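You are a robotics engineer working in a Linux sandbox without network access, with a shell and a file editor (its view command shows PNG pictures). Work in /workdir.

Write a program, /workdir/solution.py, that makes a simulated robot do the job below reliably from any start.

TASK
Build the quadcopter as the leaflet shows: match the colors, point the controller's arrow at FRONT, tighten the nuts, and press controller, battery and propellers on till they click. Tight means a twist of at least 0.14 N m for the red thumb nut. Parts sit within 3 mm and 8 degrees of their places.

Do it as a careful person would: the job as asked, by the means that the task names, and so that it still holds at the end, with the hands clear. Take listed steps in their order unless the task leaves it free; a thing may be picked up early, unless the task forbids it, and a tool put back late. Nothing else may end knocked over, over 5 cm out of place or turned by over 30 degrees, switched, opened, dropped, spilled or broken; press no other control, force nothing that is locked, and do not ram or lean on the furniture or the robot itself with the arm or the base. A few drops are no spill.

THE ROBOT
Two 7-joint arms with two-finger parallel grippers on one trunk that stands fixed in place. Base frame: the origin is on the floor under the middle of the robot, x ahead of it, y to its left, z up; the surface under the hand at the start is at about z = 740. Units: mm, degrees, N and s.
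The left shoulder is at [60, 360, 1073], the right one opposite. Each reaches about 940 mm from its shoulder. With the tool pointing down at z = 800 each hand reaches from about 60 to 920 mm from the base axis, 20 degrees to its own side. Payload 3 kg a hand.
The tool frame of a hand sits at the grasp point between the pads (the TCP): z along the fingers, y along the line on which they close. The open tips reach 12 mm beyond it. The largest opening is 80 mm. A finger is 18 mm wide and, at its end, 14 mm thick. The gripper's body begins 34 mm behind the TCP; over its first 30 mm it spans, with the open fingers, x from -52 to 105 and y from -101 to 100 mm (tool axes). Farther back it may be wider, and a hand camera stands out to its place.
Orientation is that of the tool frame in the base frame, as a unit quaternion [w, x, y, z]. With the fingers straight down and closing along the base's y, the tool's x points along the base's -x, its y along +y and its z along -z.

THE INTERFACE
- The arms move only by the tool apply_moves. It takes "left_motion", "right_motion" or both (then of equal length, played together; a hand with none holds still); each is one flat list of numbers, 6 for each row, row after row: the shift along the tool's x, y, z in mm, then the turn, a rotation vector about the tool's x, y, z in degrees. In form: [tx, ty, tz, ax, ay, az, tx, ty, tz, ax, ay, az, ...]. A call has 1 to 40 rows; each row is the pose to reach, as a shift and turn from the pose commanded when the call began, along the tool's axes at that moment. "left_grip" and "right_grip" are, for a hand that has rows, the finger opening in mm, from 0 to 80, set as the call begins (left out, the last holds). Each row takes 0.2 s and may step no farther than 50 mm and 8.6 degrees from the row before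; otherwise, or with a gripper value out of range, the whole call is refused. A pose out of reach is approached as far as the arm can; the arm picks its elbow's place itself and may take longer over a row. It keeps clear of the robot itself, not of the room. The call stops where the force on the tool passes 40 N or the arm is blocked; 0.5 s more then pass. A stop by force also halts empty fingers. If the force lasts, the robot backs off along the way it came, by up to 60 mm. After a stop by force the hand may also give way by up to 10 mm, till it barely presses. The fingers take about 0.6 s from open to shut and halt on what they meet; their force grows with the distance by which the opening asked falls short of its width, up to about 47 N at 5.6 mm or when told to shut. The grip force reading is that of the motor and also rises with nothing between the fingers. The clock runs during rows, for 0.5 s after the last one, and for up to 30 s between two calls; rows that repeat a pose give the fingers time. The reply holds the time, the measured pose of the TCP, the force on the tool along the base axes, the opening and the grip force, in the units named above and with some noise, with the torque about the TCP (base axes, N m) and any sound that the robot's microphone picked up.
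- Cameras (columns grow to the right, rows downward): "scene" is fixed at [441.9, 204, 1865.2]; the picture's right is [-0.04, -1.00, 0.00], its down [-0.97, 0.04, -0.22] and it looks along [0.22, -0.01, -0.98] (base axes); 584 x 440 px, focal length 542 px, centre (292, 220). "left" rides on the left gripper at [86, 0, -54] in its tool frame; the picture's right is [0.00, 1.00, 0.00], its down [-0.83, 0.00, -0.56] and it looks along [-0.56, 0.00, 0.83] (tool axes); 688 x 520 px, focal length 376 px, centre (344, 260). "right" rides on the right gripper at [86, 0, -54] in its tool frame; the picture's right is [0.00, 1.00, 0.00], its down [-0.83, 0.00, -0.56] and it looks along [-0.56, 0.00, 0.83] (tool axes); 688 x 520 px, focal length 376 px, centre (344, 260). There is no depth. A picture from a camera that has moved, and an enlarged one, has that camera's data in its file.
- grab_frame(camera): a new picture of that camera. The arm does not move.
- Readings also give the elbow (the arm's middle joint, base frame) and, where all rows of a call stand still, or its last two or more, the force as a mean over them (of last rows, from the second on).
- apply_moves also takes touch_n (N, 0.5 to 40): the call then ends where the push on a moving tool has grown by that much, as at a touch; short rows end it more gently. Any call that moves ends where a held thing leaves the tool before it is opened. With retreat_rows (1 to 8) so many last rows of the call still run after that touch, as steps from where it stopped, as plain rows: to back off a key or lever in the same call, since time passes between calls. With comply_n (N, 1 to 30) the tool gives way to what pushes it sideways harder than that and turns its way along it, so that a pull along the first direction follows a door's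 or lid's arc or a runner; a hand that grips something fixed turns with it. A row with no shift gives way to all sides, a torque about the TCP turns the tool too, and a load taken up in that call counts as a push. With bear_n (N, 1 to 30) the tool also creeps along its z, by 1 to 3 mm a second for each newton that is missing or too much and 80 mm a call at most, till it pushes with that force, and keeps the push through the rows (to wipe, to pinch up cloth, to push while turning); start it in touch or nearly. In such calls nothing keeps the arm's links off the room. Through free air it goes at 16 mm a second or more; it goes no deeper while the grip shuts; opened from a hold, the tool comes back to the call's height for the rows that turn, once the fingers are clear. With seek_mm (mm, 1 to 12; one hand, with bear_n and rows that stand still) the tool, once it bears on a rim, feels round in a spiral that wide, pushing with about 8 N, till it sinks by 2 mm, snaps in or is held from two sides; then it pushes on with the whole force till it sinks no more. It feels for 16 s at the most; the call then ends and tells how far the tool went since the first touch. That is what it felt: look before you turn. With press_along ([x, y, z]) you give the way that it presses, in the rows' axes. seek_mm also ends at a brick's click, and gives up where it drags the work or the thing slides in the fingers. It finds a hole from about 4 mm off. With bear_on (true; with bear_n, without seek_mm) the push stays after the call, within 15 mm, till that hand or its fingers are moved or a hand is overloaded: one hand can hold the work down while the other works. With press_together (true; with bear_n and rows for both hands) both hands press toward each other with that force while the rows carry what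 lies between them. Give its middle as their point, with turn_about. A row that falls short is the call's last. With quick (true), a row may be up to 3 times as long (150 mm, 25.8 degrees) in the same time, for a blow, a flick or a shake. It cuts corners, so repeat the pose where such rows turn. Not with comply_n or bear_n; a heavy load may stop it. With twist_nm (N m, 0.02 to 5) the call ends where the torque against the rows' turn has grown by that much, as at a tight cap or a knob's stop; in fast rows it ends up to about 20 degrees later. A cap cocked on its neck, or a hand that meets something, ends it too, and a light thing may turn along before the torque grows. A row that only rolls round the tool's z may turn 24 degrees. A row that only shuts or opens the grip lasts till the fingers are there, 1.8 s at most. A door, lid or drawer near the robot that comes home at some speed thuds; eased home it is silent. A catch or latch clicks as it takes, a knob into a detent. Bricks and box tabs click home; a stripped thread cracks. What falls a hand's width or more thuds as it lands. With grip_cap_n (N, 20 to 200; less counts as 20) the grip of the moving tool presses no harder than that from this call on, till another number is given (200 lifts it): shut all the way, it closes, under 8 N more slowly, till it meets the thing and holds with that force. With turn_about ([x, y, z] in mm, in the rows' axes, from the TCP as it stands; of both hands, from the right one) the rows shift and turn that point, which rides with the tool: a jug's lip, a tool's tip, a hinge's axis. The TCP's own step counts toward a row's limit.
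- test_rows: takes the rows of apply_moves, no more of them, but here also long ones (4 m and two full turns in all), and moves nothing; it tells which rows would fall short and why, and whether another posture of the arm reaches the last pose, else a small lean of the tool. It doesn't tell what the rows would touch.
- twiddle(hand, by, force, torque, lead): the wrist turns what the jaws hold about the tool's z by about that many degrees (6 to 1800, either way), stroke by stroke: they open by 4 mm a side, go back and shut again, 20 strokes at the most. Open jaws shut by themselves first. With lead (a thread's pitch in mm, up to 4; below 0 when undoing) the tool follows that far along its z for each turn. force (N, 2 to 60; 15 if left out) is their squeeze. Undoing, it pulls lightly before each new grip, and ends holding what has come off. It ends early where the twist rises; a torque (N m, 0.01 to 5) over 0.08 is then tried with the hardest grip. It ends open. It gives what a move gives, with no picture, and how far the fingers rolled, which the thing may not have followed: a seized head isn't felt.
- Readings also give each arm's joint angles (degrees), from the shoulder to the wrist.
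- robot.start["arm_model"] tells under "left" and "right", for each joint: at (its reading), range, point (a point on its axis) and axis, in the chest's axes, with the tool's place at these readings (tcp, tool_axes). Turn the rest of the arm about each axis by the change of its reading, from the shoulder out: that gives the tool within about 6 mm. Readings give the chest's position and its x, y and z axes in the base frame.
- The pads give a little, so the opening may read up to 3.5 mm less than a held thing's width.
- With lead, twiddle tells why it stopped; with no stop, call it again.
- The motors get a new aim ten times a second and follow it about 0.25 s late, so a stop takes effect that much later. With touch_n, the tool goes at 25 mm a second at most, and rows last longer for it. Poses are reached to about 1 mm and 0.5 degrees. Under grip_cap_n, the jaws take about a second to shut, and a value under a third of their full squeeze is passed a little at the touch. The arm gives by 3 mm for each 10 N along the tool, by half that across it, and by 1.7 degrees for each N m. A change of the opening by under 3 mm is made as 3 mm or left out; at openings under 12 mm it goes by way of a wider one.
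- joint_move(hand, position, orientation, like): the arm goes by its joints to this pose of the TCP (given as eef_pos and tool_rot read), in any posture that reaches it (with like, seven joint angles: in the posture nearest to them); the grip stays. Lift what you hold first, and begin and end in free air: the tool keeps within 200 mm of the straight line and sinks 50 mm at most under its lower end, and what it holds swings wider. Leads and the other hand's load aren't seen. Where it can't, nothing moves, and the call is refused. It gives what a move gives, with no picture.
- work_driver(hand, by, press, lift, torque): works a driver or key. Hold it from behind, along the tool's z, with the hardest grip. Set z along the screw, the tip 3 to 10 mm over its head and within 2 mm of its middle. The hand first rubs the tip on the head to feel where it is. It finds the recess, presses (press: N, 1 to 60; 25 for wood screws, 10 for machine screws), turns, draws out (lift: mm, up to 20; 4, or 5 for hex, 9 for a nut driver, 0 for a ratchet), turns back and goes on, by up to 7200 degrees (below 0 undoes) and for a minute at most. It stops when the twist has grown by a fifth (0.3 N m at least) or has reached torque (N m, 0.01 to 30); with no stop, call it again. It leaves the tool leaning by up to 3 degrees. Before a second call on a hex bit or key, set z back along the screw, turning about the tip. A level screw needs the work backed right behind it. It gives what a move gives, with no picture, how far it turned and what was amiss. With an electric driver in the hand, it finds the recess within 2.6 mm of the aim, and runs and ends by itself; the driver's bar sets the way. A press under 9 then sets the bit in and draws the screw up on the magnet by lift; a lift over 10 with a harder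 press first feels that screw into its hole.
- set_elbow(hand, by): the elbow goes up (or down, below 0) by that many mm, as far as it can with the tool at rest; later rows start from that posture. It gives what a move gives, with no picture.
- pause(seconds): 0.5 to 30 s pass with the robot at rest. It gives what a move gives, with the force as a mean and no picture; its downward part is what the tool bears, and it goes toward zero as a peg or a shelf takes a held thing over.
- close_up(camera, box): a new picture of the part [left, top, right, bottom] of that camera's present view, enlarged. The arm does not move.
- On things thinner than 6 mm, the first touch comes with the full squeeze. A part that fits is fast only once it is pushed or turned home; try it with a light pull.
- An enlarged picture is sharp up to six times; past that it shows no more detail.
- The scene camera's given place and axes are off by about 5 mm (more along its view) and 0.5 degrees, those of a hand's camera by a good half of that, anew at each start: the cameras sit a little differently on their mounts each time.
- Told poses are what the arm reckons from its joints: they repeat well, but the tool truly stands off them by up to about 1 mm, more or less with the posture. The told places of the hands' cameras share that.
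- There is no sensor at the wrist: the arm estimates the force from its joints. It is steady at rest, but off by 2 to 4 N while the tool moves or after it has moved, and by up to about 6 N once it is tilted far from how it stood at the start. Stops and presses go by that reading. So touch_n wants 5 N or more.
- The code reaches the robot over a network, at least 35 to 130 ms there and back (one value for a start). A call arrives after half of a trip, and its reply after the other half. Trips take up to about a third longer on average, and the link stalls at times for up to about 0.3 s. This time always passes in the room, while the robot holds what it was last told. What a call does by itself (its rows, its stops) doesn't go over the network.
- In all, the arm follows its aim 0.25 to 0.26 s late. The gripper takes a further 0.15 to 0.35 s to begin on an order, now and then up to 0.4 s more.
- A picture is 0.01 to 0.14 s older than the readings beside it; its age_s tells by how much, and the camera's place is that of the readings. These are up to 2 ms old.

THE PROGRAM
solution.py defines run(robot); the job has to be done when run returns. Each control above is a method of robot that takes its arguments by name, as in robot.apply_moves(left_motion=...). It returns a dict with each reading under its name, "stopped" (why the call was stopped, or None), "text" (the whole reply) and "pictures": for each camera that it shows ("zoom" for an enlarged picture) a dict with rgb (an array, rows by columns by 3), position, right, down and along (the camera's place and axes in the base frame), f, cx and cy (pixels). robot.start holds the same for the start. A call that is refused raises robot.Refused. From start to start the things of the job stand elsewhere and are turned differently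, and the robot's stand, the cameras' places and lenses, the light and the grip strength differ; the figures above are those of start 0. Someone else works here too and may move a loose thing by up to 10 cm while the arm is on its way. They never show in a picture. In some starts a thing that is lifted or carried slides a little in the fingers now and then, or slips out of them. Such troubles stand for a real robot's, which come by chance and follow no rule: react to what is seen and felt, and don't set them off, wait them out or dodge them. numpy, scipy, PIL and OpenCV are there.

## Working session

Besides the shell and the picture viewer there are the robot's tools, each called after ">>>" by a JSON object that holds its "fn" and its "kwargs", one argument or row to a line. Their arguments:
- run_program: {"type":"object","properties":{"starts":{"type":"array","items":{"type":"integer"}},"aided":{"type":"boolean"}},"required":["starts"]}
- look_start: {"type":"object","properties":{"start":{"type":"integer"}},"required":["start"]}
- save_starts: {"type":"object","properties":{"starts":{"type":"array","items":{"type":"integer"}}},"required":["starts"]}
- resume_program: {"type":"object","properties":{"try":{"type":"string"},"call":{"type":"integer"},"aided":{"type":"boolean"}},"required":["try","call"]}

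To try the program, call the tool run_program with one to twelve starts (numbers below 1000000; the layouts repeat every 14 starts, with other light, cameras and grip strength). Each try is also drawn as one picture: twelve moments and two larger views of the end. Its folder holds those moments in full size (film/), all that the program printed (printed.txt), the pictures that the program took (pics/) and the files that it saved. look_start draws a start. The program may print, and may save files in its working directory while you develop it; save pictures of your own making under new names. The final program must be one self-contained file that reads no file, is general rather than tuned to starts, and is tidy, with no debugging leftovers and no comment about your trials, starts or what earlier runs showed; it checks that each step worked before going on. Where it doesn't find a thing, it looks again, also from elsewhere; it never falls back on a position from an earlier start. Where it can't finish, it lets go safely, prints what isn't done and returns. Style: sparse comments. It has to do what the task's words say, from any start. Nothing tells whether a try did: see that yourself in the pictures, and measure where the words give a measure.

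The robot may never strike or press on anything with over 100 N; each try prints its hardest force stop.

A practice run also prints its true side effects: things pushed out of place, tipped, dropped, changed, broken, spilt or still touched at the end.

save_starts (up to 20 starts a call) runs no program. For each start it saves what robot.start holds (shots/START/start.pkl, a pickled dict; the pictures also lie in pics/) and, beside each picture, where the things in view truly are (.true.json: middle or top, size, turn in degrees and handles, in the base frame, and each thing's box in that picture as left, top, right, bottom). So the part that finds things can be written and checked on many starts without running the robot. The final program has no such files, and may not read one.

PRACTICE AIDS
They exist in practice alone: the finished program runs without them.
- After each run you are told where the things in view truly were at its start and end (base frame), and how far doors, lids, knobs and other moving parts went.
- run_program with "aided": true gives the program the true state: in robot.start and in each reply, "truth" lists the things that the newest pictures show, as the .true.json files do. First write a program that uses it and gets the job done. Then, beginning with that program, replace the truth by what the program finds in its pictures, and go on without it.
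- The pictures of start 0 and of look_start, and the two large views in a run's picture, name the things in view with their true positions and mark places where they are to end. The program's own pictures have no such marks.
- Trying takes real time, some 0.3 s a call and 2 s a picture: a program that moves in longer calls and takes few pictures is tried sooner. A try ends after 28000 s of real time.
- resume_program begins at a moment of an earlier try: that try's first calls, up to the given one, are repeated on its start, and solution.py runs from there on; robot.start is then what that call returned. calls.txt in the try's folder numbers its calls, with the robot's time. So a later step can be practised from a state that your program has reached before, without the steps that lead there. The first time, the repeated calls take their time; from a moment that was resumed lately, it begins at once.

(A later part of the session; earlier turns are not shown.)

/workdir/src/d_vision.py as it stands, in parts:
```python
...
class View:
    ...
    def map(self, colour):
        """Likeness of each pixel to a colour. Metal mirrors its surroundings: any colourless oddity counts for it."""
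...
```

>>> {"fn": "run_program", "kwargs": {
  "starts": [14,15,16,17,18,20,21,22,24,25,26,27]
}}

```text
start 14: the program ran to its end; ended at 440 s after 209 calls; force stops 0; side effects: none; picture: runs/020_start14/film.png
truly, at the start (base frame, mm): quadcopter belly plate middle [681.0, 82.0, 773.0], turned -47.0 degrees; orange motor arm middle [667.0, 586.0, 763.0], turned 41.0 degrees; deck spacer middle [677.0, 394.0, 758.0], turned 132.0 degrees; blue motor arm middle [768.0, 464.0, 777.0], turned 0.0 degrees; deck spacer middle [818.0, 499.0, 758.0], turned -89.0 degrees; orange motor arm middle [825.0, 306.0, 758.0], turned 83.0 degrees; deck spacer middle [678.0, 449.0, 758.0], turned -27.0 degrees; blue motor arm middle [768.0, 406.0, 777.0], turned 0.0 degrees; deck spacer middle [611.0, 441.0, 758.0], turned 149.0 degrees; battery deck middle [643.0, -93.0, 754.0], turned -109.0 degrees; orange propeller middle [762.0, -155.0, 757.0], turned -2.0 degrees; red thumb nut middle [655.0, -241.0, 758.0], turned -92.0 degrees; blue propeller middle [764.0, -97.0, 757.0], turned -2.0 degrees; red thumb nut middle [653.0, -291.0, 758.0], turned -92.0 degrees; orange propeller middle [760.0, -213.0, 757.0], turned -2.0 degrees; red thumb nut middle [601.0, -239.0, 758.0], turned -92.0 degrees
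truly, at the end (base frame, mm): quadcopter belly plate middle [641.0, 63.0, 773.0], turned -90.0 degrees; orange motor arm middle [693.0, 12.0, 770.0], turned -45.0 degrees; deck spacer middle [677.0, 394.0, 758.0], turned 132.0 degrees; blue motor arm middle [693.0, 116.0, 770.0], turned 45.0 degrees; deck spacer middle [818.0, 499.0, 758.0], turned -89.0 degrees; orange motor arm middle [588.0, 115.0, 770.0], turned 135.0 degrees; deck spacer middle [678.0, 449.0, 758.0], turned -27.0 degrees; blue motor arm middle [589.0, 11.0, 770.0], turned -135.0 degrees; deck spacer middle [611.0, 441.0, 758.0], turned 149.0 degrees; battery deck middle [643.0, -93.0, 754.0], turned -109.0 degrees; orange propeller middle [762.0, -155.0, 757.0], turned -2.0 degrees; red thumb nut middle [655.0, -241.0, 758.0], turned -92.0 degrees; blue propeller middle [764.0, -97.0, 757.0], turned -2.0 degrees; red thumb nut middle [653.0, -291.0, 758.0], turned -92.0 degrees; orange propeller middle [760.0, -213.0, 757.0], turned -2.0 degrees; red thumb nut middle [601.0, -239.0, 758.0], turned -92.0 degrees
Trouble: the fingers met something on their way to the orange arm
Not done: controller, spacer, spacer, spacer, spacer, deck, nut, nut, nut, nut, battery, blue propeller, orange propeller, blue propeller, orange propeller

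start 15: the program ran to its end; ended at 314 s after 159 calls; force stops 0; side effects: none; picture: runs/020_start15/film.png
truly, at the start (base frame, mm): quadcopter belly plate middle [661.0, 19.0, 773.0], turned -63.0 degrees; orange motor arm middle [750.0, 407.0, 775.0], turned 27.0 degrees; deck spacer middle [612.0, 300.0, 758.0], turned 121.0 degrees; blue motor arm middle [768.0, 314.0, 777.0], turned 0.0 degrees; deck spacer middle [687.0, 236.0, 758.0], turned -46.0 degrees; orange motor arm middle [731.0, 153.0, 764.0], turned 28.0 degrees; deck spacer middle [607.0, 355.0, 758.0], turned -64.0 degrees; blue motor arm middle [768.0, 256.0, 777.0], turned 0.0 degrees; deck spacer middle [669.0, 268.0, 758.0], turned -81.0 degrees; battery deck middle [627.0, -247.0, 754.0], turned -163.0 degrees; orange propeller middle [785.0, -316.0, 757.0], turned -1.0 degrees; red thumb nut middle [680.0, -403.0, 758.0], turned -91.0 degrees; blue propeller middle [787.0, -258.0, 757.0], turned -1.0 degrees; red thumb nut middle [679.0, -453.0, 758.0], turned -91.0 degrees; orange propeller middle [784.0, -374.0, 757.0], turned -1.0 degrees; red thumb nut middle [626.0, -402.0, 758.0], turned -91.0 degrees
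truly, at the end (base frame, mm): quadcopter belly plate middle [641.0, -1.0, 773.0], turned -91.0 degrees; orange motor arm middle [693.0, -54.0, 770.0], turned -45.0 degrees; deck spacer middle [612.0, 300.0, 758.0], turned 121.0 degrees; blue motor arm middle [693.0, 50.0, 770.0], turned 45.0 degrees; deck spacer middle [687.0, 236.0, 758.0], turned -46.0 degrees; orange motor arm middle [590.0, 52.0, 770.0], turned 134.0 degrees; deck spacer middle [607.0, 355.0, 758.0], turned -64.0 degrees; blue motor arm middle [589.0, -53.0, 770.0], turned -136.0 degrees; deck spacer middle [669.0, 268.0, 758.0], turned -81.0 degrees; battery deck middle [627.0, -247.0, 754.0], turned -163.0 degrees; orange propeller middle [785.0, -316.0, 757.0], turned -1.0 degrees; red thumb nut middle [680.0, -403.0, 758.0], turned -91.0 degrees; blue propeller middle [787.0, -258.0, 757.0], turned -1.0 degrees; red thumb nut middle [679.0, -453.0, 758.0], turned -91.0 degrees; orange propeller middle [784.0, -374.0, 757.0], turned -1.0 degrees; red thumb nut middle [626.0, -402.0, 758.0], turned -91.0 degrees
Not done: controller, spacer, spacer, spacer, spacer, deck, nut, nut, nut, nut, battery, blue propeller, orange propeller, blue propeller, orange propeller

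start 16: the program ran to its end; ended at 384 s after 183 calls; force stops 0; side effects: none; picture: runs/020_start16/film.png
truly, at the start (base frame, mm): quadcopter belly plate middle [800.0, 131.0, 773.0], turned -79.0 degrees; orange motor arm middle [805.0, 635.0, 760.0], turned -64.0 degrees; deck spacer middle [736.0, 530.0, 758.0], turned -18.0 degrees; blue motor arm middle [818.0, 464.0, 777.0], turned 0.0 degrees; deck spacer middle [699.0, 591.0, 750.0], turned 98.0 degrees; orange motor arm middle [857.0, 333.0, 763.0], turned -1.0 degrees; deck spacer middle [713.0, 486.0, 758.0], turned 167.0 degrees; blue motor arm middle [818.0, 406.0, 777.0], turned 0.0 degrees; deck spacer middle [723.0, 430.0, 758.0], turned -67.0 degrees; battery deck middle [669.0, -68.0, 754.0], turned 8.0 degrees; orange propeller middle [830.0, -158.0, 757.0], turned -7.0 degrees; red thumb nut middle [715.0, -233.0, 758.0], turned -97.0 degrees; blue propeller middle [837.0, -101.0, 757.0], turned -7.0 degrees; red thumb nut middle [697.0, -301.0, 758.0], turned -117.0 degrees; orange propeller middle [822.0, -216.0, 757.0], turned -7.0 degrees; red thumb nut middle [662.0, -226.0, 758.0], turned -97.0 degrees
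truly, at the end (base frame, mm): quadcopter belly plate middle [690.0, 63.0, 773.0], turned -90.0 degrees; orange motor arm middle [639.0, 115.0, 770.0], turned 135.0 degrees; deck spacer middle [736.0, 530.0, 758.0], turned -18.0 degrees; blue motor arm middle [638.0, 11.0, 770.0], turned -136.0 degrees; deck spacer middle [699.0, 591.0, 750.0], turned 98.0 degrees; orange motor arm middle [742.0, 11.0, 770.0], turned -45.0 degrees; deck spacer middle [713.0, 486.0, 758.0], turned 167.0 degrees; blue motor arm middle [742.0, 115.0, 770.0], turned 45.0 degrees; deck spacer middle [723.0, 430.0, 758.0], turned -67.0 degrees; battery deck middle [669.0, -68.0, 754.0], turned 8.0 degrees; orange propeller middle [830.0, -158.0, 757.0], turned -7.0 degrees; red thumb nut middle [715.0, -233.0, 758.0], turned -97.0 degrees; blue propeller middle [837.0, -101.0, 757.0], turned -7.0 degrees; red thumb nut middle [697.0, -301.0, 758.0], turned -117.0 degrees; orange propeller middle [822.0, -216.0, 757.0], turned -7.0 degrees; red thumb nut middle [662.0, -226.0, 758.0], turned -97.0 degrees
Trouble: no way was found to take the blue arm
Not done: controller, spacer, spacer, spacer, spacer, deck, nut, nut, nut, nut, battery, blue propeller, orange propeller, blue propeller, orange propeller

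start 17: the program ran to its end; ended at 689 s after 320 calls; force stops 0; side effects: none; picture: runs/020_start17/film.png
truly, at the start (base frame, mm): quadcopter belly plate middle [746.0, 103.0, 773.0], turned -179.0 degrees; orange motor arm middle [827.0, 509.0, 763.0], turned 99.0 degrees; deck spacer middle [646.0, 413.0, 758.0], turned 88.0 degrees; blue motor arm middle [768.0, 414.0, 777.0], turned 0.0 degrees; deck spacer middle [687.0, 387.0, 758.0], turned -33.0 degrees; orange motor arm middle [854.0, 268.0, 760.0], turned -127.0 degrees; deck spacer middle [671.0, 529.0, 750.0], turned 78.0 degrees; blue motor arm middle [768.0, 356.0, 777.0], turned 0.0 degrees; deck spacer middle [613.0, 485.0, 758.0], turned -33.0 degrees; battery deck middle [635.0, -160.0, 754.0], turned -88.0 degrees; orange propeller middle [767.0, -207.0, 757.0], turned 2.0 degrees; red thumb nut middle [665.0, -299.0, 758.0], turned -88.0 degrees; blue propeller middle [765.0, -149.0, 757.0], turned 2.0 degrees; red thumb nut middle [667.0, -349.0, 758.0], turned -88.0 degrees; orange propeller middle [768.0, -265.0, 757.0], turned 2.0 degrees; red thumb nut middle [611.0, -301.0, 758.0], turned -88.0 degrees
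truly, at the end (base frame, mm): quadcopter belly plate middle [640.0, 16.0, 773.0], turned -90.0 degrees; orange motor arm middle [867.0, 517.0, 753.0], turned 96.0 degrees; deck spacer middle [646.0, 413.0, 758.0], turned 88.0 degrees; blue motor arm middle [588.0, -36.0, 770.0], turned -135.0 degrees; deck spacer middle [687.0, 387.0, 758.0], turned -33.0 degrees; orange motor arm middle [692.0, -37.0, 770.0], turned -45.0 degrees; deck spacer middle [671.0, 529.0, 750.0], turned 78.0 degrees; blue motor arm middle [692.0, 68.0, 770.0], turned 45.0 degrees; deck spacer middle [613.0, 485.0, 758.0], turned -33.0 degrees; battery deck middle [635.0, -160.0, 754.0], turned -88.0 degrees; orange propeller middle [767.0, -207.0, 757.0], turned 2.0 degrees; red thumb nut middle [665.0, -299.0, 758.0], turned -88.0 degrees; blue propeller middle [765.0, -149.0, 757.0], turned 2.0 degrees; red thumb nut middle [667.0, -349.0, 758.0], turned -88.0 degrees; orange propeller middle [768.0, -265.0, 757.0], turned 2.0 degrees; red thumb nut middle [611.0, -301.0, 758.0], turned -88.0 degrees
Trouble: the left hand was stopped: stopped in row 4 (left hand): the held thing left the tool; the commanded pose is now the measured one
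Trouble: no way was found to take the orange arm
Trouble: no way was found to take the orange arm
Trouble: no way was found to take the orange arm
Trouble: no way was found to take the orange arm
Trouble: no way was found to take the orange arm
Trouble: no way was found to take the orange arm
Trouble: no way was found to take the orange arm
Not done: orange arm, controller, spacer, spacer, spacer, spacer, deck, nut, nut, nut, nut, battery, blue propeller, orange propeller, blue propeller, orange propeller

start 18: the program ran to its end; ended at 465 s after 204 calls; force stops 0; side effects: none; picture: runs/020_start18/film.png
truly, at the start (base frame, mm): quadcopter belly plate middle [694.0, 144.0, 773.0], turned 141.0 degrees; orange motor arm middle [761.0, 465.0, 777.0], turned -2.0 degrees; deck spacer middle [696.0, 540.0, 750.0], turned -30.0 degrees; blue motor arm middle [638.0, 357.0, 768.0], turned 178.0 degrees; deck spacer middle [799.0, 551.0, 750.0], turned 160.0 degrees; orange motor arm middle [867.0, 343.0, 760.0], turned 109.0 degrees; deck spacer middle [833.0, 546.0, 750.0], turned -75.0 degrees; blue motor arm middle [579.0, 518.0, 758.0], turned -73.0 degrees; deck spacer middle [675.0, 466.0, 758.0], turned 58.0 degrees; battery deck middle [653.0, -159.0, 754.0], turned -87.0 degrees; orange propeller middle [785.0, -203.0, 757.0], turned 3.0 degrees; red thumb nut middle [686.0, -297.0, 758.0], turned -87.0 degrees; blue propeller middle [782.0, -145.0, 757.0], turned 3.0 degrees; red thumb nut middle [704.0, -343.0, 758.0], turned 24.0 degrees; orange propeller middle [788.0, -261.0, 757.0], turned 3.0 degrees; red thumb nut middle [632.0, -300.0, 758.0], turned -87.0 degrees
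truly, at the end (base frame, mm): quadcopter belly plate middle [641.0, 16.0, 773.0], turned -90.0 degrees; orange motor arm middle [694.0, -35.0, 770.0], turned -45.0 degrees; deck spacer middle [696.0, 540.0, 750.0], turned -30.0 degrees; blue motor arm middle [694.0, 69.0, 770.0], turned 45.0 degrees; deck spacer middle [799.0, 551.0, 750.0], turned 160.0 degrees; orange motor arm middle [589.0, 68.0, 770.0], turned 136.0 degrees; deck spacer middle [833.0, 546.0, 750.0], turned -75.0 degrees; blue motor arm middle [590.0, -36.0, 770.0], turned -134.0 degrees; deck spacer middle [675.0, 466.0, 758.0], turned 58.0 degrees; battery deck middle [653.0, -159.0, 754.0], turned -87.0 degrees; orange propeller middle [785.0, -203.0, 757.0], turned 3.0 degrees; red thumb nut middle [686.0, -297.0, 758.0], turned -87.0 degrees; blue propeller middle [782.0, -145.0, 757.0], turned 3.0 degrees; red thumb nut middle [704.0, -343.0, 758.0], turned 24.0 degrees; orange propeller middle [788.0, -261.0, 757.0], turned 3.0 degrees; red thumb nut middle [632.0, -300.0, 758.0], turned -87.0 degrees
Not done: controller, spacer, spacer, spacer, spacer, deck, nut, nut, nut, nut, battery, blue propeller, orange propeller, blue propeller, orange propeller

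start 20: the program ran to its end; ended at 528 s after 239 calls; force stops 0; side effects: none; picture: runs/020_start20/film.png
truly, at the start (base frame, mm): quadcopter belly plate middle [713.0, 95.0, 773.0], turned 4.0 degrees; orange motor arm middle [716.0, 574.0, 775.0], turned 108.0 degrees; deck spacer middle [614.0, 507.0, 758.0], turned 179.0 degrees; blue motor arm middle [774.0, 600.0, 758.0], turned -99.0 degrees; deck spacer middle [609.0, 443.0, 758.0], turned -25.0 degrees; orange motor arm middle [750.0, 224.0, 753.0], turned 165.0 degrees; deck spacer middle [844.0, 474.0, 758.0], turned 51.0 degrees; blue motor arm middle [768.0, 406.0, 777.0], turned 0.0 degrees; deck spacer middle [641.0, 592.0, 750.0], turned -76.0 degrees; battery deck middle [638.0, -106.0, 754.0], turned -81.0 degrees; orange propeller middle [774.0, -136.0, 757.0], turned 9.0 degrees; red thumb nut middle [685.0, -240.0, 758.0], turned -81.0 degrees; blue propeller middle [765.0, -79.0, 757.0], turned 9.0 degrees; red thumb nut middle [690.0, -306.0, 758.0], turned -21.0 degrees; orange propeller middle [783.0, -193.0, 757.0], turned 9.0 degrees; red thumb nut middle [632.0, -248.0, 758.0], turned -81.0 degrees
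truly, at the end (base frame, mm): quadcopter belly plate middle [631.0, 79.0, 773.0], turned -90.0 degrees; orange motor arm middle [683.0, 28.0, 770.0], turned -45.0 degrees; deck spacer middle [614.0, 507.0, 758.0], turned 179.0 degrees; blue motor arm middle [683.0, 131.0, 770.0], turned 45.0 degrees; deck spacer middle [609.0, 443.0, 758.0], turned -25.0 degrees; orange motor arm middle [578.0, 132.0, 770.0], turned 135.0 degrees; blue motor arm middle [579.0, 28.0, 770.0], turned -135.0 degrees; deck spacer middle [641.0, 592.0, 750.0], turned -76.0 degrees; battery deck middle [638.0, -106.0, 754.0], turned -81.0 degrees; orange propeller middle [774.0, -136.0, 757.0], turned 9.0 degrees; red thumb nut middle [685.0, -240.0, 758.0], turned -81.0 degrees; blue propeller middle [765.0, -79.0, 757.0], turned 9.0 degrees; red thumb nut middle [690.0, -306.0, 758.0], turned -21.0 degrees; orange propeller middle [783.0, -193.0, 757.0], turned 9.0 degrees; red thumb nut middle [632.0, -248.0, 758.0], turned -81.0 degrees; blue propeller middle [792.0, -251.0, 757.0], turned 9.0 degrees
Trouble: the left hand was stopped: stopped in row 6 (left hand): the held thing left the tool; the commanded pose is now the measured one
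Not done: controller, spacer, spacer, spacer, spacer, deck, nut, nut, nut, nut, battery, blue propeller, orange propeller, blue propeller, orange propeller

start 21: the program ran to its end; ended at 479 s after 225 calls; force stops 0; side effects: none; picture: runs/020_start21/film.png
truly, at the start (base frame, mm): quadcopter belly plate middle [664.0, -97.0, 773.0], turned -139.0 degrees; orange motor arm middle [778.0, 316.0, 777.0], turned -3.0 degrees; deck spacer middle [562.0, 300.0, 750.0], turned -163.0 degrees; blue motor arm middle [776.0, 258.0, 777.0], turned -3.0 degrees; deck spacer middle [680.0, 211.0, 758.0], turned 84.0 degrees; orange motor arm middle [806.0, 30.0, 753.0], turned -1.0 degrees; deck spacer middle [694.0, 398.0, 750.0], turned -53.0 degrees; blue motor arm middle [806.0, 185.0, 766.0], turned 174.0 degrees; deck spacer middle [765.0, 396.0, 750.0], turned -126.0 degrees; battery deck middle [662.0, -318.0, 754.0], turned -87.0 degrees; orange propeller middle [794.0, -363.0, 757.0], turned 3.0 degrees; red thumb nut middle [694.0, -457.0, 758.0], turned -87.0 degrees; blue propeller middle [791.0, -305.0, 757.0], turned 3.0 degrees; red thumb nut middle [697.0, -507.0, 758.0], turned -87.0 degrees; orange propeller middle [790.0, -409.0, 755.0], turned 14.0 degrees; red thumb nut middle [640.0, -459.0, 758.0], turned -87.0 degrees
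truly, at the end (base frame, mm): quadcopter belly plate middle [641.0, -16.0, 773.0], turned -90.0 degrees; orange motor arm middle [692.0, -68.0, 770.0], turned -45.0 degrees; deck spacer middle [562.0, 300.0, 750.0], turned -163.0 degrees; blue motor arm middle [692.0, 36.0, 770.0], turned 45.0 degrees; deck spacer middle [680.0, 211.0, 758.0], turned 84.0 degrees; orange motor arm middle [589.0, 36.0, 770.0], turned 135.0 degrees; deck spacer middle [694.0, 398.0, 750.0], turned -53.0 degrees; blue motor arm middle [589.0, -68.0, 770.0], turned -134.0 degrees; deck spacer middle [765.0, 396.0, 750.0], turned -126.0 degrees; battery deck middle [662.0, -318.0, 754.0], turned -87.0 degrees; orange propeller middle [794.0, -363.0, 757.0], turned 3.0 degrees; red thumb nut middle [694.0, -457.0, 758.0], turned -87.0 degrees; blue propeller middle [791.0, -305.0, 757.0], turned 3.0 degrees; red thumb nut middle [697.0, -507.0, 758.0], turned -87.0 degrees; orange propeller middle [790.0, -409.0, 755.0], turned 14.0 degrees; red thumb nut middle [640.0, -459.0, 758.0], turned -87.0 degrees
Trouble: the fingers met something on their way to the orange arm
Not done: controller, spacer, spacer, spacer, spacer, deck, nut, nut, nut, nut, battery, blue propeller, orange propeller, blue propeller, orange propeller

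start 22: the program ran to its end; ended at 372 s after 180 calls; force stops 0; side effects: none; picture: runs/020_start22/film.png
truly, at the start (base frame, mm): quadcopter belly plate middle [818.0, 161.0, 773.0], turned -92.0 degrees; orange motor arm middle [723.0, 588.0, 760.0], turned 166.0 degrees; deck spacer middle [695.0, 537.0, 758.0], turned -90.0 degrees; blue motor arm middle [877.0, 563.0, 763.0], turned 101.0 degrees; deck spacer middle [721.0, 493.0, 758.0], turned 114.0 degrees; orange motor arm middle [847.0, 259.0, 760.0], turned 146.0 degrees; deck spacer middle [684.0, 419.0, 758.0], turned 110.0 degrees; blue motor arm middle [805.0, 450.0, 777.0], turned 5.0 degrees; deck spacer middle [663.0, 478.0, 758.0], turned 118.0 degrees; battery deck middle [698.0, -99.0, 754.0], turned -85.0 degrees; orange propeller middle [832.0, -139.0, 757.0], turned 5.0 degrees; red thumb nut middle [754.0, -245.0, 758.0], turned 46.0 degrees; blue propeller middle [827.0, -81.0, 757.0], turned 5.0 degrees; red thumb nut middle [740.0, -286.0, 758.0], turned -85.0 degrees; orange propeller middle [837.0, -196.0, 757.0], turned 5.0 degrees; red thumb nut middle [682.0, -241.0, 758.0], turned -85.0 degrees
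truly, at the end (base frame, mm): quadcopter belly plate middle [681.0, 81.0, 773.0], turned -90.0 degrees; orange motor arm middle [629.0, 132.0, 770.0], turned 135.0 degrees; deck spacer middle [695.0, 537.0, 758.0], turned -90.0 degrees; blue motor arm middle [629.0, 29.0, 770.0], turned -136.0 degrees; deck spacer middle [721.0, 493.0, 758.0], turned 114.0 degrees; orange motor arm middle [733.0, 29.0, 770.0], turned -46.0 degrees; deck spacer middle [684.0, 419.0, 758.0], turned 110.0 degrees; blue motor arm middle [733.0, 132.0, 770.0], turned 45.0 degrees; deck spacer middle [663.0, 478.0, 758.0], turned 118.0 degrees; battery deck middle [698.0, -99.0, 754.0], turned -85.0 degrees; orange propeller middle [832.0, -139.0, 757.0], turned 5.0 degrees; red thumb nut middle [754.0, -245.0, 758.0], turned 46.0 degrees; blue propeller middle [827.0, -81.0, 757.0], turned 5.0 degrees; red thumb nut middle [740.0, -286.0, 758.0], turned -85.0 degrees; orange propeller middle [837.0, -196.0, 757.0], turned 5.0 degrees; red thumb nut middle [682.0, -241.0, 758.0], turned -85.0 degrees
Not done: controller, spacer, spacer, spacer, spacer, deck, nut, nut, nut, nut, battery, blue propeller, orange propeller, blue propeller, orange propeller

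start 24: the program ran to its end; ended at 520 s after 239 calls; force stops 0; side effects: none; picture: runs/020_start24/film.png
truly, at the start (base frame, mm): quadcopter belly plate middle [745.0, -13.0, 773.0], turned -58.0 degrees; orange motor arm middle [741.0, 419.0, 763.0], turned 69.0 degrees; deck spacer middle [870.0, 443.0, 750.0], turned -178.0 degrees; blue motor arm middle [789.0, 263.0, 777.0], turned 78.0 degrees; deck spacer middle [866.0, 345.0, 758.0], turned 150.0 degrees; orange motor arm middle [800.0, 99.0, 753.0], turned 21.0 degrees; deck spacer middle [729.0, 312.0, 758.0], turned 113.0 degrees; blue motor arm middle [630.0, 223.0, 759.0], turned -13.0 degrees; deck spacer middle [685.0, 385.0, 758.0], turned -44.0 degrees; battery deck middle [655.0, -233.0, 754.0], turned 127.0 degrees; orange propeller middle [826.0, -283.0, 757.0], turned 5.0 degrees; red thumb nut middle [730.0, -381.0, 758.0], turned -85.0 degrees; blue propeller middle [821.0, -226.0, 757.0], turned 5.0 degrees; red thumb nut middle [752.0, -421.0, 758.0], turned 76.0 degrees; orange propeller middle [831.0, -341.0, 757.0], turned 5.0 degrees; red thumb nut middle [676.0, -386.0, 758.0], turned -85.0 degrees
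truly, at the end (base frame, mm): quadcopter belly plate middle [690.0, -16.0, 773.0], turned 0.0 degrees; orange motor arm middle [639.0, -68.0, 770.0], turned -135.0 degrees; deck spacer middle [870.0, 443.0, 750.0], turned -178.0 degrees; blue motor arm middle [638.0, 36.0, 770.0], turned 135.0 degrees; deck spacer middle [866.0, 345.0, 758.0], turned 150.0 degrees; orange motor arm middle [742.0, 36.0, 770.0], turned 45.0 degrees; deck spacer middle [729.0, 312.0, 758.0], turned 113.0 degrees; blue motor arm middle [743.0, -67.0, 770.0], turned -45.0 degrees; deck spacer middle [685.0, 385.0, 758.0], turned -44.0 degrees; battery deck middle [655.0, -233.0, 754.0], turned 127.0 degrees; orange propeller middle [826.0, -283.0, 757.0], turned 5.0 degrees; red thumb nut middle [730.0, -381.0, 758.0], turned -85.0 degrees; blue propeller middle [821.0, -226.0, 757.0], turned 5.0 degrees; red thumb nut middle [752.0, -421.0, 758.0], turned 76.0 degrees; orange propeller middle [831.0, -341.0, 757.0], turned 5.0 degrees; red thumb nut middle [676.0, -386.0, 758.0], turned -85.0 degrees
Trouble: the right hand was stopped: stopped in row 4 (right hand): the held thing left the tool; the commanded pose is now the measured one
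Not done: controller, spacer, spacer, spacer, spacer, deck, nut, nut, nut, nut, battery, blue propeller, orange propeller, blue propeller, orange propeller

start 25: the program ran to its end; ended at 761 s after 355 calls; force stops 0; side effects: none; picture: runs/020_start25/film.png
truly, at the start (base frame, mm): quadcopter belly plate middle [736.0, 9.0, 773.0], turned -72.0 degrees; orange motor arm middle [828.0, 499.0, 758.0], turned -99.0 degrees; deck spacer middle [680.0, 464.0, 758.0], turned 112.0 degrees; blue motor arm middle [856.0, 373.0, 766.0], turned -167.0 degrees; deck spacer middle [741.0, 498.0, 750.0], turned 150.0 degrees; orange motor arm middle [815.0, 147.0, 760.0], turned 98.0 degrees; deck spacer middle [728.0, 419.0, 758.0], turned 113.0 degrees; blue motor arm middle [818.0, 306.0, 777.0], turned 0.0 degrees; deck spacer middle [660.0, 365.0, 758.0], turned 19.0 degrees; battery deck middle [683.0, -206.0, 754.0], turned -88.0 degrees; orange propeller middle [815.0, -253.0, 757.0], turned 2.0 degrees; red thumb nut middle [714.0, -346.0, 758.0], turned -88.0 degrees; blue propeller middle [813.0, -195.0, 757.0], turned 2.0 degrees; red thumb nut middle [715.0, -395.0, 758.0], turned -88.0 degrees; orange propeller middle [817.0, -311.0, 757.0], turned 2.0 degrees; red thumb nut middle [660.0, -347.0, 758.0], turned -88.0 degrees
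truly, at the end (base frame, mm): quadcopter belly plate middle [690.0, 0.0, 773.0], turned -90.0 degrees; orange motor arm middle [638.0, 52.0, 770.0], turned 135.0 degrees; deck spacer middle [680.0, 464.0, 758.0], turned 112.0 degrees; blue motor arm middle [638.0, -52.0, 770.0], turned -135.0 degrees; deck spacer middle [741.0, 498.0, 750.0], turned 150.0 degrees; orange motor arm middle [742.0, -53.0, 770.0], turned -46.0 degrees; deck spacer middle [728.0, 419.0, 758.0], turned 113.0 degrees; blue motor arm middle [742.0, 52.0, 770.0], turned 45.0 degrees; deck spacer middle [660.0, 365.0, 758.0], turned 19.0 degrees; battery deck middle [683.0, -206.0, 754.0], turned -88.0 degrees; orange propeller middle [815.0, -253.0, 757.0], turned 2.0 degrees; red thumb nut middle [714.0, -346.0, 758.0], turned -88.0 degrees; blue propeller middle [813.0, -195.0, 757.0], turned 2.0 degrees; red thumb nut middle [715.0, -395.0, 758.0], turned -88.0 degrees; orange propeller middle [817.0, -311.0, 757.0], turned 2.0 degrees; red thumb nut middle [660.0, -347.0, 758.0], turned -88.0 degrees
Trouble: the left hand was stopped: stopped in row 4 (left hand): the held thing left the tool; the commanded pose is now the measured one
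Trouble: the fingers met something on their way to the orange arm
Trouble: no orange arm was found
Trouble: the orange arm is not where it was
Trouble: the fingers met something on their way to the orange arm
Not done: controller, spacer, spacer, spacer, spacer, deck, nut, nut, nut, nut, battery, blue propeller, orange propeller, blue propeller, orange propeller

start 26: the program ran to its end; ended at 639 s after 307 calls; force stops 0; side effects: none; picture: runs/020_start26/film.png
truly, at the start (base frame, mm): quadcopter belly plate middle [708.0, -30.0, 773.0], turned 119.0 degrees; orange motor arm middle [767.0, 483.0, 758.0], turned -99.0 degrees; deck spacer middle [830.0, 454.0, 758.0], turned 78.0 degrees; blue motor arm middle [767.0, 364.0, 777.0], turned 0.0 degrees; deck spacer middle [698.0, 464.0, 758.0], turned 117.0 degrees; orange motor arm middle [692.0, 214.0, 758.0], turned -64.0 degrees; deck spacer middle [712.0, 424.0, 758.0], turned -167.0 degrees; blue motor arm middle [767.0, 306.0, 777.0], turned 0.0 degrees; deck spacer middle [610.0, 473.0, 750.0], turned -19.0 degrees; battery deck middle [629.0, -203.0, 754.0], turned 25.0 degrees; orange propeller middle [796.0, -257.0, 757.0], turned 2.0 degrees; red thumb nut middle [695.0, -350.0, 758.0], turned -88.0 degrees; blue propeller middle [794.0, -199.0, 757.0], turned 2.0 degrees; red thumb nut middle [692.0, -409.0, 758.0], turned 4.0 degrees; orange propeller middle [798.0, -315.0, 757.0], turned 2.0 degrees; red thumb nut middle [642.0, -352.0, 758.0], turned -88.0 degrees
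truly, at the end (base frame, mm): quadcopter belly plate middle [640.0, 0.0, 773.0], turned -90.0 degrees; orange motor arm middle [692.0, -53.0, 770.0], turned -45.0 degrees; deck spacer middle [828.0, 455.0, 758.0], turned 78.0 degrees; blue motor arm middle [692.0, 52.0, 770.0], turned 45.0 degrees; deck spacer middle [696.0, 464.0, 758.0], turned 118.0 degrees; orange motor arm middle [607.0, -509.0, 760.0], turned 119.0 degrees; deck spacer middle [711.0, 424.0, 758.0], turned -167.0 degrees; blue motor arm middle [588.0, -52.0, 770.0], turned -136.0 degrees; deck spacer middle [610.0, 473.0, 750.0], turned -19.0 degrees; battery deck middle [629.0, -203.0, 754.0], turned 25.0 degrees; orange propeller middle [796.0, -257.0, 757.0], turned 2.0 degrees; red thumb nut middle [695.0, -350.0, 758.0], turned -88.0 degrees; blue propeller middle [794.0, -199.0, 757.0], turned 2.0 degrees; red thumb nut middle [692.0, -409.0, 758.0], turned 4.0 degrees; orange propeller middle [798.0, -315.0, 757.0], turned 2.0 degrees; red thumb nut middle [642.0, -352.0, 758.0], turned -88.0 degrees
Trouble: the fingers met something on their way to the orange arm
Trouble: the right hand fell short
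Trouble: apply_moves was refused: row 1 steps farther than a row can; nothing moved
Trouble: the right hand fell short
Trouble: apply_moves was refused: row 1 steps farther than a row can; nothing moved
Trouble: the right hand fell short
Trouble: the right hand fell short
Not done: orange arm, controller, spacer, spacer, spacer, spacer, deck, nut, nut, nut, nut, battery, blue propeller, orange propeller, blue propeller, orange propeller

start 27: the program ran to its end; ended at 544 s after 271 calls; force stops 0; side effects: none; picture: runs/020_start27/film.png
truly, at the start (base frame, mm): quadcopter belly plate middle [747.0, 77.0, 773.0], turned -87.0 degrees; orange motor arm middle [815.0, 457.0, 768.0], turned -87.0 degrees; deck spacer middle [681.0, 467.0, 758.0], turned -60.0 degrees; blue motor arm middle [738.0, 560.0, 760.0], turned -7.0 degrees; deck spacer middle [676.0, 342.0, 758.0], turned -158.0 degrees; orange motor arm middle [840.0, 233.0, 756.0], turned 77.0 degrees; deck spacer middle [627.0, 544.0, 750.0], turned -58.0 degrees; blue motor arm middle [768.0, 356.0, 777.0], turned 0.0 degrees; deck spacer middle [616.0, 368.0, 758.0], turned -117.0 degrees; battery deck middle [628.0, -144.0, 754.0], turned -93.0 degrees; orange propeller middle [756.0, -201.0, 757.0], turned -3.0 degrees; red thumb nut middle [648.0, -285.0, 758.0], turned -93.0 degrees; blue propeller middle [758.0, -143.0, 757.0], turned -3.0 degrees; red thumb nut middle [645.0, -335.0, 758.0], turned -93.0 degrees; orange propeller middle [753.0, -258.0, 757.0], turned -3.0 degrees; red thumb nut middle [594.0, -282.0, 758.0], turned -93.0 degrees
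truly, at the end (base frame, mm): quadcopter belly plate middle [641.0, 15.0, 773.0], turned -90.0 degrees; orange motor arm middle [693.0, -37.0, 770.0], turned -45.0 degrees; deck spacer middle [681.0, 467.0, 758.0], turned -60.0 degrees; blue motor arm middle [589.0, -37.0, 770.0], turned -135.0 degrees; deck spacer middle [676.0, 342.0, 758.0], turned -158.0 degrees; orange motor arm middle [840.0, 233.0, 756.0], turned 77.0 degrees; deck spacer middle [627.0, 544.0, 750.0], turned -58.0 degrees; blue motor arm middle [693.0, 66.0, 770.0], turned 45.0 degrees; deck spacer middle [616.0, 368.0, 758.0], turned -117.0 degrees; battery deck middle [628.0, -144.0, 754.0], turned -93.0 degrees; orange propeller middle [756.0, -201.0, 757.0], turned -3.0 degrees; red thumb nut middle [648.0, -285.0, 758.0], turned -93.0 degrees; blue propeller middle [758.0, -143.0, 757.0], turned -3.0 degrees; red thumb nut middle [645.0, -335.0, 758.0], turned -93.0 degrees; orange propeller middle [753.0, -258.0, 757.0], turned -3.0 degrees; red thumb nut middle [594.0, -282.0, 758.0], turned -93.0 degrees
Trouble: no way was found to take the orange arm
Trouble: no way was found to take the orange arm
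Trouble: no way was found to take the orange arm
Trouble: no way was found to take the orange arm
Trouble: no way was found to take the orange arm
Trouble: no way was found to take the orange arm
Trouble: no way was found to take the orange arm
Not done: orange arm, controller, spacer, spacer, spacer, spacer, deck, nut, nut, nut, nut, battery, blue propeller, orange propeller, blue propeller, orange propeller
```

```bash
cd /workdir
awk 'NR%6==1' /tmp/load.txt | head -12; for s in 14 15 16 17 18 20 21 22 24 25 26 27; do tail -1 runs/020_start$s/dev.txt; done; grep -v "reg \|hold" runs/020_start17/dev.txt | cut -c1-190 | head -50
```

```text
15:38:53 269 0.00 0.00 0.00 2/126 3857
15:40:53 1988 1.19 0.28 0.09 5/162 3969
15:42:54 3762 9.14 3.56 1.31 12/175 4030
15:44:54 3358 4.57 4.15 1.84 2/187 4079
15:46:54 3364 2.12 3.44 1.87 3/189 4118
15:48:55 3345 1.78 2.81 1.82 6/189 4154
15:50:55 2582 2.08 2.60 1.87 3/174 4217
15:52:55 1114 0.68 1.95 1.72 1/145 4311
15:54:55 382 0.19 1.36 1.53 1/134 4368
[209 440s 633 c71] END mem 430
[159 314s 514 c53] END mem 415
[183 384s 594 c65] END mem 424
[320 689s 807 c90] END mem 417
[204 465s 661 c66] END mem 423
[239 528s 706 c85] END mem 435
[225 479s 670 c73] END mem 416
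[180 372s 590 c65] END mem 430
[239 520s 705 c75] END mem 429
[355 762s 895 c116] END mem 422
[305 639s 802 c99] END mem 422
[271 544s 719 c79] END mem 427
[23 23s 36 c1] mount left [-0.7 -3.4  4.   0.  -0.1 -0.1] 0.92
[23 23s 37 c1] mount right [ 0.  -1.7  1.1 -0.  -0.1 -0.2] 0.94
[23 23s 177 c30] survey [] []
[29 73s 216 c32] examine plate [746. 104. 773.] [(array([746., 104., 774.]), 0.96, 0)]
[30 76s 219 c32] site 17.2 0.4 [640.  16.]
[32 83s 226 c33]   pick plate 0.94 [ 0.6  0.1 -0.2 -0.   0.   0. ]
[35 89s 231 c33]   grip 15.5 15.8 [ 0.3  0.3  0.2  0.  -0.1 -0.1]
[40 98s 244 c34]   put 1.7 [0.8 0.  1.9] 0
[47 111s 259 c35] examine plate [640.  16. 773.] [(array([640.,  16., 774.]), 0.96, 0)]
[48 114s 262 c36] site 0.4 0.4 [640.  16.]
[48 114s 274 c42] plan blue arm left 0.1 True [767. 415. 778.] 0 17.8 tilts 0 0
[50 125s 283 c42]   pick blue arm 0.89 [ 1.3 -0.4  0.3 -0.  -0.  -0.2]
[53 131s 287 c42]   grip 17.4 17.8 [-0.7  0.6  0.1 -0.2  0.1  0. ]
[64 152s 319 c42]   in [ 0.25  0.77 -0.02  0.3  -0.07  0.13] [-1.5  1.2  6.1]
[68 155s 324 c42]   check 0.82 [ 0.3 -0.5 -0.2] 0.4
[69 157s 325 c43] plan blue arm left 0.3 True [767. 357. 778.] 0 17.8 tilts 8 7
[72 169s 337 c43]   pick blue arm 0.86 [ 0.6 -0.5  0.3 -0.  -0.  -0. ]
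[75 174s 343 c43]   grip 17.0 17.8 [ 0.5 -0.1 -0.3 -0.3 -0.   0.1]
[86 193s 370 c43]   in [-0.18 -0.17 -0.52 -0.06  0.01 -0.19] [0.2 0.4 3.8]
[90 195s 376 c43]   check 0.81 [ 0.1 -0.3 -0.4] 0.4
[91 197s 377 c44] plan orange arm left 3.2 True [826. 510. 764.] 10 17.8 tilts 10 0
[93 202s 382 c44]   pick orange arm 0.79 [-0.2 -1.  -0.1 -0.3 -0.1 -0. ]
[96 208s 387 c44]   grip 17.0 17.8 [ 0.2  0.6  0.  -0.2 -0.1  0.3]
[97 209s 390 c44]    said ['stopped in row 4 (left hand): the held thing left the tool; the commanded pose is now the measured one']
[97 209s 390 c44] TROUBLE the left hand was stopped: stopped in row 4 (left hand): the held thing left the tool; the commanded pose is now the measured one
[124 272s 473 c49] survey [('orange a', 0.79, 96)] []
[125 279s 484 c54] plan orange arm left 3.8 False [854. 270. 760.] 14 27.6 tilts 8 8
[128 297s 496 c54]   pick orange arm 0.78 [ 0.4  1.   0.2  0.1 -0.1 -0.1]
[131 304s 500 c54]   grip 26.6 27.6 [ 0.1  0.1 -0.2 -0.3 -0.2  0. ]
[136 312s 511 c54]   put 0.7 [0.9 0.3 1.8] 14
[143 324s 522 c55] examine orange arm [605. 597. 760.] [(array([604., 597., 760.]), 0.78, 14)]
[144 326s 523 c55] plan orange arm left 0.5 True [604. 597. 760.] 14 17.8 tilts 7 7
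[147 336s 531 c56]   pick orange arm 0.74 [ 0.4  0.  -0.1 -0.2 -0.  -0.1]
[150 343s 535 c56]   grip 17.0 17.8 [-0.  -0.4 -0.2  0.1 -0.2 -0.3]
[161 363s 559 c56]   in [-0.14 -0.47 -0.4   0.02  0.05  0.09] [-0.5  0.4  4.9]
[165 366s 563 c57]   check 0.74 [-0.  -0.6 -0.2] 0.6
[166 368s 564 c57] TROUBLE no way was found to take the orange arm
[190 406s 601 c64] survey [('orange a', 0.79, 97), ('nut', 0.61, 0), ('nut', 0.6, 0)] []
[191 414s 606 c64] TROUBLE no way was found to take the orange arm
[214 450s 640 c71] survey [('orange a', 0.79, 96), ('nut', 0.61, 0), ('nut', 0.6, 0)] []
[215 458s 645 c71] TROUBLE no way was found to take the orange arm
[239 512s 684 c75] survey [('orange a', 0.79, 96)] []
[240 516s 686 c75] TROUBLE no way was found to take the orange arm
[263 560s 719 c80] survey [('orange a', 0.79, 97), ('nut', 0.5, 0)] []
[264 566s 722 c80] TROUBLE no way was found to take the orange arm
[287 602s 751 c86] survey [('orange a', 0.78, 96), ('nut', 0.59, 0), ('nut', 0.58, 0)] []
[288 609s 754 c86] TROUBLE no way was found to take the orange arm
[312 663s 793 c90] survey [('orange a', 0.79, 96)] []
[313 668s 795 c90] TROUBLE no way was found to take the orange arm
[320 689s 807 c90] END mem 417
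```

```bash
cd /workdir && for s in 14 16 21 20 24; do echo "== $s"; grep -v "reg \|hold\|said\|check\|site\|mount" runs/020_start$s/dev.txt | grep -B3 -A3 "TROUBLE" | cut -c1-150 | sed 's/array//g'; done
```

```text
== 14
[130 263s 460 c51] examine orange arm [607. 645. 753.] [(([607., 646., 753.]), 0.72, 97)]
[131 265s 470 c55] plan orange arm left 8.6 False [607. 646. 753.] 97 27.6 tilts 30 68
[133 276s 479 c55]   pick orange arm 0.67 [ 0.1  0.1 -0.7  0.6 -0.1  0.3]
[136 282s 484 c55] TROUBLE the fingers met something on their way to the orange arm
[161 333s 532 c62] survey [('orange a', 0.79, 96), ('orange p', 0.55, 0)] []
[162 340s 547 c67] plan orange arm left 9.3 False [611. 647. 753.] 96 27.6 tilts 51 47
[164 348s 552 c67]   pick orange arm 0.81 [ 0.3 -0.  -0.2  0.3 -0.2  0. ]
== 16
[110 224s 422 c49]   pick orange arm 0.78 [ 0.4  0.3  0.   0.  -0.1  0.1]
[113 230s 427 c49]   grip 17.1 17.8 [-0.2  0.7 -0.7 -0.1  0.3 -0.2]
[124 250s 457 c49]   in [-0.02 -0.45 -0.67  0.01  0.09  0.19] [-1.4  1.   5.3]
[129 255s 463 c50] TROUBLE no way was found to take the blue arm
[155 312s 533 c63] survey [('nut', 0.58, 0), ('nut', 0.55, 0), ('nut', 0.52, 0), ('nut', 0.45, 173), ('blue pro', 0.59, 0)] []
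[156 326s 540 c63] plan blue arm left 0.1 True [816. 464. 777.] 0 17.8 tilts 0 0
[158 334s 546 c63]   pick blue arm 0.85 [ 0.9 -0.1 -0.2  0.   0.  -0. ]
== 21
[133 280s 487 c54] examine orange arm [607. 447. 752.] [(([607., 447., 753.]), 0.71, 96)]
[134 283s 495 c58] plan orange arm left 7.5 False [607. 447. 753.] 96 27.6 tilts 29 68
[137 297s 505 c58]   pick orange arm 0.7 [-0.4  0.3 -1.4 -0.8 -0.  -0.1]
[141 304s 510 c58] TROUBLE the fingers met something on their way to the orange arm
[166 354s 561 c64] survey [('orange p', 0.74, 89), ('orange a', 0.72, 96)] []
[167 360s 569 c68] plan orange arm left 8.5 False [606. 449. 753.] 96 27.6 tilts 51 47
[169 372s 576 c68]   pick orange arm 0.91 [ 0.4 -0.5 -0.2  0.3  0.  -1.2]
== 20
[97 213s 381 c55] plan blue arm left 8.9 False [774. 600. 758.] 96 27.6 tilts 23 75
[100 230s 396 c55]   pick blue arm 0.68 [ 0.1  0.5 -1.1  1.6  0.1  0.4]
[103 236s 400 c55]   grip 26.7 27.6 [-0.3 -0.3  0.  -0.2  0.1 -0.1]
[105 239s 403 c56] TROUBLE the left hand was stopped: stopped in row 6 (left hand): the held thing left the tool; the commanded pose is now the measur
[131 292s 463 c60] survey [('orange a', 0.68, 97), ('blue arm', 0.84, 95)] []
[132 298s 475 c68] plan blue arm left 6.9 False [766. 614. 753.] 95 27.6 tilts 28 68
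[135 314s 487 c68]   pick blue arm 0.66 [-0.4  0.5 -1.1  2.1  0.  -0.3]
== 24
[29 67s 213 c35] examine plate [745. -12. 772.] [(([745., -13., 773.]), 0.93, 0)]
[32 74s 225 c36]   pick plate 0.92 [-0.1 -0.2 -0.1 -0.  -0.  -0.1]
[35 80s 229 c36]   grip 15.6 15.8 [ 0.2  0.2  0.   0.1 -0.3 -0.2]
[36 82s 231 c36] TROUBLE the right hand was stopped: stopped in row 4 (right hand): the held thing left the tool; the commanded pose is now the measur
[62 135s 285 c42] survey [('blue arm', 0.66, 71), ('orange a', 0.72, 97)] []
[68 156s 305 c44] examine plate [748. -13. 772.] [(([749., -13., 773.]), 0.93, 0)]
[71 165s 314 c45]   pick plate 0.85 [-1.   0.6  0.1 -0.  -0.  -0.1]
```

```bash
cd /workdir && for s in 25 26; do echo "== $s"; grep -v "reg \|hold\|check\|site\|mount\|  in \|grip" runs/020_start$s/dev.txt | cut -c1-170 | sed 's/array//g' | tail -n +10 | head -36; done; grep -h "  pick" runs/020_start*/dev.txt | awk '{print}' | python3 -c "
import sys,re
for l in sys.stdin:
    v=[float(x) for x in l.split('[')[-1].strip(' ]\n').split()]
    if max(map(abs,v))>3: print(l.strip())"; grep -h follow runs/020_start*/dev.txt
```

```text
== 25
[91 182s 357 c50] plan orange arm left 4.2 False [816. 147. 759.] 14 27.6 tilts 1 1
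[94 198s 370 c50]   pick orange arm 0.41 [-0.8  0.7  0.4  0.1  0.   0.2]
[99 207s 379 c50]    said ['stopped in row 4 (left hand): the held thing left the tool; the commanded pose is now the measured one']
[99 207s 379 c50] TROUBLE the left hand was stopped: stopped in row 4 (left hand): the held thing left the tool; the commanded pose is now the measured one
[124 257s 438 c57] survey [('orange a', 0.63, 97), ('orange a', 0.64, 90), ('blue pro', 0.62, 90)] []
[125 266s 450 c63] plan orange arm left 9.9 False [828. 499. 757.] 97 27.6 tilts 24 75
[127 278s 460 c64]   pick orange arm 0.69 [-0.1  0.5 -1.8 -0.1  0.   0.7]
[135 297s 483 c64]   put 1.5 [-4.1  0.  -0.2] 14
[143 316s 500 c65] examine orange arm [725. 582. 760.] [(([724., 582., 759.]), 0.73, 14)]
[144 318s 502 c65] plan orange arm left 1.1 True [724. 582. 759.] 14 17.8 tilts 14 0
[146 321s 505 c65]   pick orange arm 0.8 [ 0.3 -0.7  0.2 -0.2  0.  -0. ]
[166 359s 561 c70] plan orange arm left 11.5 False [796. 117. 754.] 90 27.6 tilts 23 68
[169 372s 570 c70]   pick orange arm 0.69 [-0.3 -0.6 -0.5 -0.1 -0.5 -2.1]
[172 378s 575 c70] TROUBLE the fingers met something on their way to the orange arm
[196 410s 615 c76] survey [('orange a', 0.78, 95), ('blue pro', 0.55, 90)] []
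[197 417s 625 c80] plan orange arm left 13.2 False [796. 117. 753.] 95 7.8 tilts 13 13
[201 434s 635 c80]   pick orange arm 0.48 [ -1.1   2.1   0.8  -0.5  -6.  167.6]
[206 443s 645 c83] examine orange arm [795. 198. 766.] []
[207 446s 647 c83] TROUBLE no orange arm was found
[229 479s 679 c89] survey [('blue pro', 0.64, 88), ('orange a', 0.67, 98)] []
[230 485s 686 c93] plan orange arm left 13.1 False [797. 117. 755.] 98 7.8 tilts 13 13
[234 502s 697 c93] TROUBLE the orange arm is not where it was
[259 552s 736 c97] survey [('blue pro', 0.62, 90), ('orange a', 0.65, 90)] []
[260 557s 742 c100] plan orange arm left 13.3 False [796. 117. 753.] 90 7.8 tilts 19 20
[263 573s 750 c100]   pick orange arm 0.94 [ 0.7  0.1 -0.1  0.6 -0.3  1.1]
[271 589s 764 c101]   put 2.5 [-1.7  1.5  1.3] 97
[278 601s 773 c102] examine orange arm [656. 549. 755.] [(([655., 551., 753.]), 0.74, 96)]
[279 604s 777 c105] plan orange arm left 8.5 False [655. 551. 753.] 96 27.6 tilts 29 68
[281 614s 782 c105]   pick orange arm 0.72 [-0.5 -0.3 -1.6 -0.6  0.  -0.1]
[284 619s 785 c105] TROUBLE the fingers met something on their way to the orange arm
[307 650s 815 c110] survey [('orange a', 0.78, 96), ('blue pro', 0.55, 89)] []
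[308 656s 821 c113] plan orange arm left 9.5 False [654. 551. 753.] 96 27.6 tilts 51 47
[311 671s 829 c113]   pick orange arm 0.83 [ 0.8 -0.3  0.3 -0.5 -0.  -0.2]
[319 689s 843 c113]   put 1.2 [-1.   0.7  1. ] 14
[326 702s 852 c114] examine orange arm [655. 550. 760.] [(([655., 550., 760.]), 0.77, 14)]
[327 704s 853 c115] plan orange arm left 1.9 True [655. 550. 760.] 14 17.8 tilts 22 8
== 26
[80 181s 386 c55] plan blue arm left 0.2 True [767. 306. 777.] 0 17.8 tilts 0 0
[82 184s 390 c55]   pick blue arm 0.85 [ 0.1  0.3 -0.2  0.   0.   0. ]
[100 211s 439 c63] plan orange arm left 11.4 False [767. 483. 758.] 97 7.8 tilts 7 8
[104 234s 456 c64]   pick orange arm 0.79 [ 0.7  1.2 -0.2  0.9 -0.1  0.7]
[112 248s 473 c64]   put 1.0 [2.4 0.1 2.5] 97
[119 262s 487 c65] examine orange arm [757. 546. 753.] [(([757., 546., 753.]), 0.73, 97)]
[120 264s 497 c73] plan orange arm left 7.1 False [757. 546. 753.] 97 27.6 tilts 30 68
[122 278s 509 c73]   pick orange arm 0.68 [ 0.6  0.3  0.1  0.6 -0.2  0.3]
[130 295s 525 c73]   put 0.7 [ 0.3 -1.8  1.4] 14
[137 308s 540 c77] examine orange arm [607. 561. 759.] [(([608., 561., 759.]), 0.71, 14)]
[138 313s 542 c77] plan orange arm left 0.3 True [608. 561. 759.] 14 17.8 tilts 14 0
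[141 322s 548 c77]   pick orange arm 0.77 [-0.3 -0.1 -0.3  0.1  0.4 -0. ]
[160 354s 591 c82] plan orange arm left 13.3 False [692. 215. 757.] 96 7.8 tilts 18 13
[163 366s 599 c82]   pick orange arm 0.91 [-0.2  0.5  0.3  1.   0.3 -0.2]
[171 380s 612 c83]   put 1.2 [2.1 0.6 2.5] 97
[178 393s 623 c84] examine orange arm [605. 122. 753.] [(([604., 122., 753.]), 0.71, 97)]
[179 396s 630 c89] plan orange arm right 7.7 False [604. 122. 753.] 97 27.6 tilts 30 68
[182 409s 638 c89]   pick orange arm 0.67 [ 0.6 -1.  -1.  -0.1  0.1 -0.3]
[185 415s 642 c89] TROUBLE the fingers met something on their way to the orange arm
[211 474s 688 c94] survey [('orange a', 0.74, 96)] []
[212 480s 695 c98] plan orange arm right 8.2 False [606. 122. 754.] 96 27.6 tilts 51 47
[214 487s 699 c98]   pick orange arm 0.84 [-0.9  1.1  0.4 -1.3  0.5  2.9]
[223 508s 717 c98]   put 0.8 [-1.4  0.9  1.1] 14
[227 514s 721 c98]    said ['left hand out of reach, approached as far as the arm can: row 8 (row 8: joint 6, 7 at its end (1 is at the shoulder); short by 5.0 mm and 5.0
[227 514s 721 c98] TROUBLE the right hand fell short
[231 518s 723 c98]    said ['left hand out of reach, approached as far as the arm can: row 2 (row 2: joint 6, 7 at its end (1 is at the shoulder); short by 13.0 mm and 1.
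[232 519s 724 c98]    said ['left hand out of reach, approached as far as the arm can: row 1 (row 1: joint 6, 7 at its end (1 is at the shoulder); short by 7.0 mm and 1.0
[244 543s 739 c98]    said ['left hand out of reach, approached as far as the arm can: row 11 (row 11: joint 5, 6 at its end (1 is at the shoulder); short by 9.0 mm and 6
[244 543s 739 c98] TROUBLE apply_moves was refused: row 1 steps farther than a row can; nothing moved
[257 559s 751 c99]    said ['left hand out of reach, approached as far as the arm can: row 8 (row 8: joint 5, 6 at its end (1 is at the shoulder); short by 9.0 mm and 6.0
[257 559s 751 c99] TROUBLE the right hand fell short
[271 585s 769 c99]    said ['left hand out of reach, approached as far as the arm can: row 9 (row 9: joint 5, 6 at its end (1 is at the shoulder); short by 5.0 mm and 6.0
[271 585s 769 c99] TROUBLE apply_moves was refused: row 1 steps farther than a row can; nothing moved
[285 609s 784 c99]    said ['left hand out of reach, approached as far as the arm can: row 4 (row 4: joint 5, 6 at its end (1 is at the shoulder); short by 7.0 mm and 6.0
[285 609s 784 c99] TROUBLE the right hand fell short
[298 624s 795 c99]    said ['left hand out of reach, approached as far as the arm can: row 6 (row 6: joint 5, 6 at its end (1 is at the shoulder); short by 5.0 mm and 3.0
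[49 119s 283 c44]   pick orange arm 0.66 [-64.9   9.2   0.1  -0.    0.    0.8]
[201 434s 635 c80]   pick orange arm 0.48 [ -1.1   2.1   0.8  -0.5  -6.  167.6]
```

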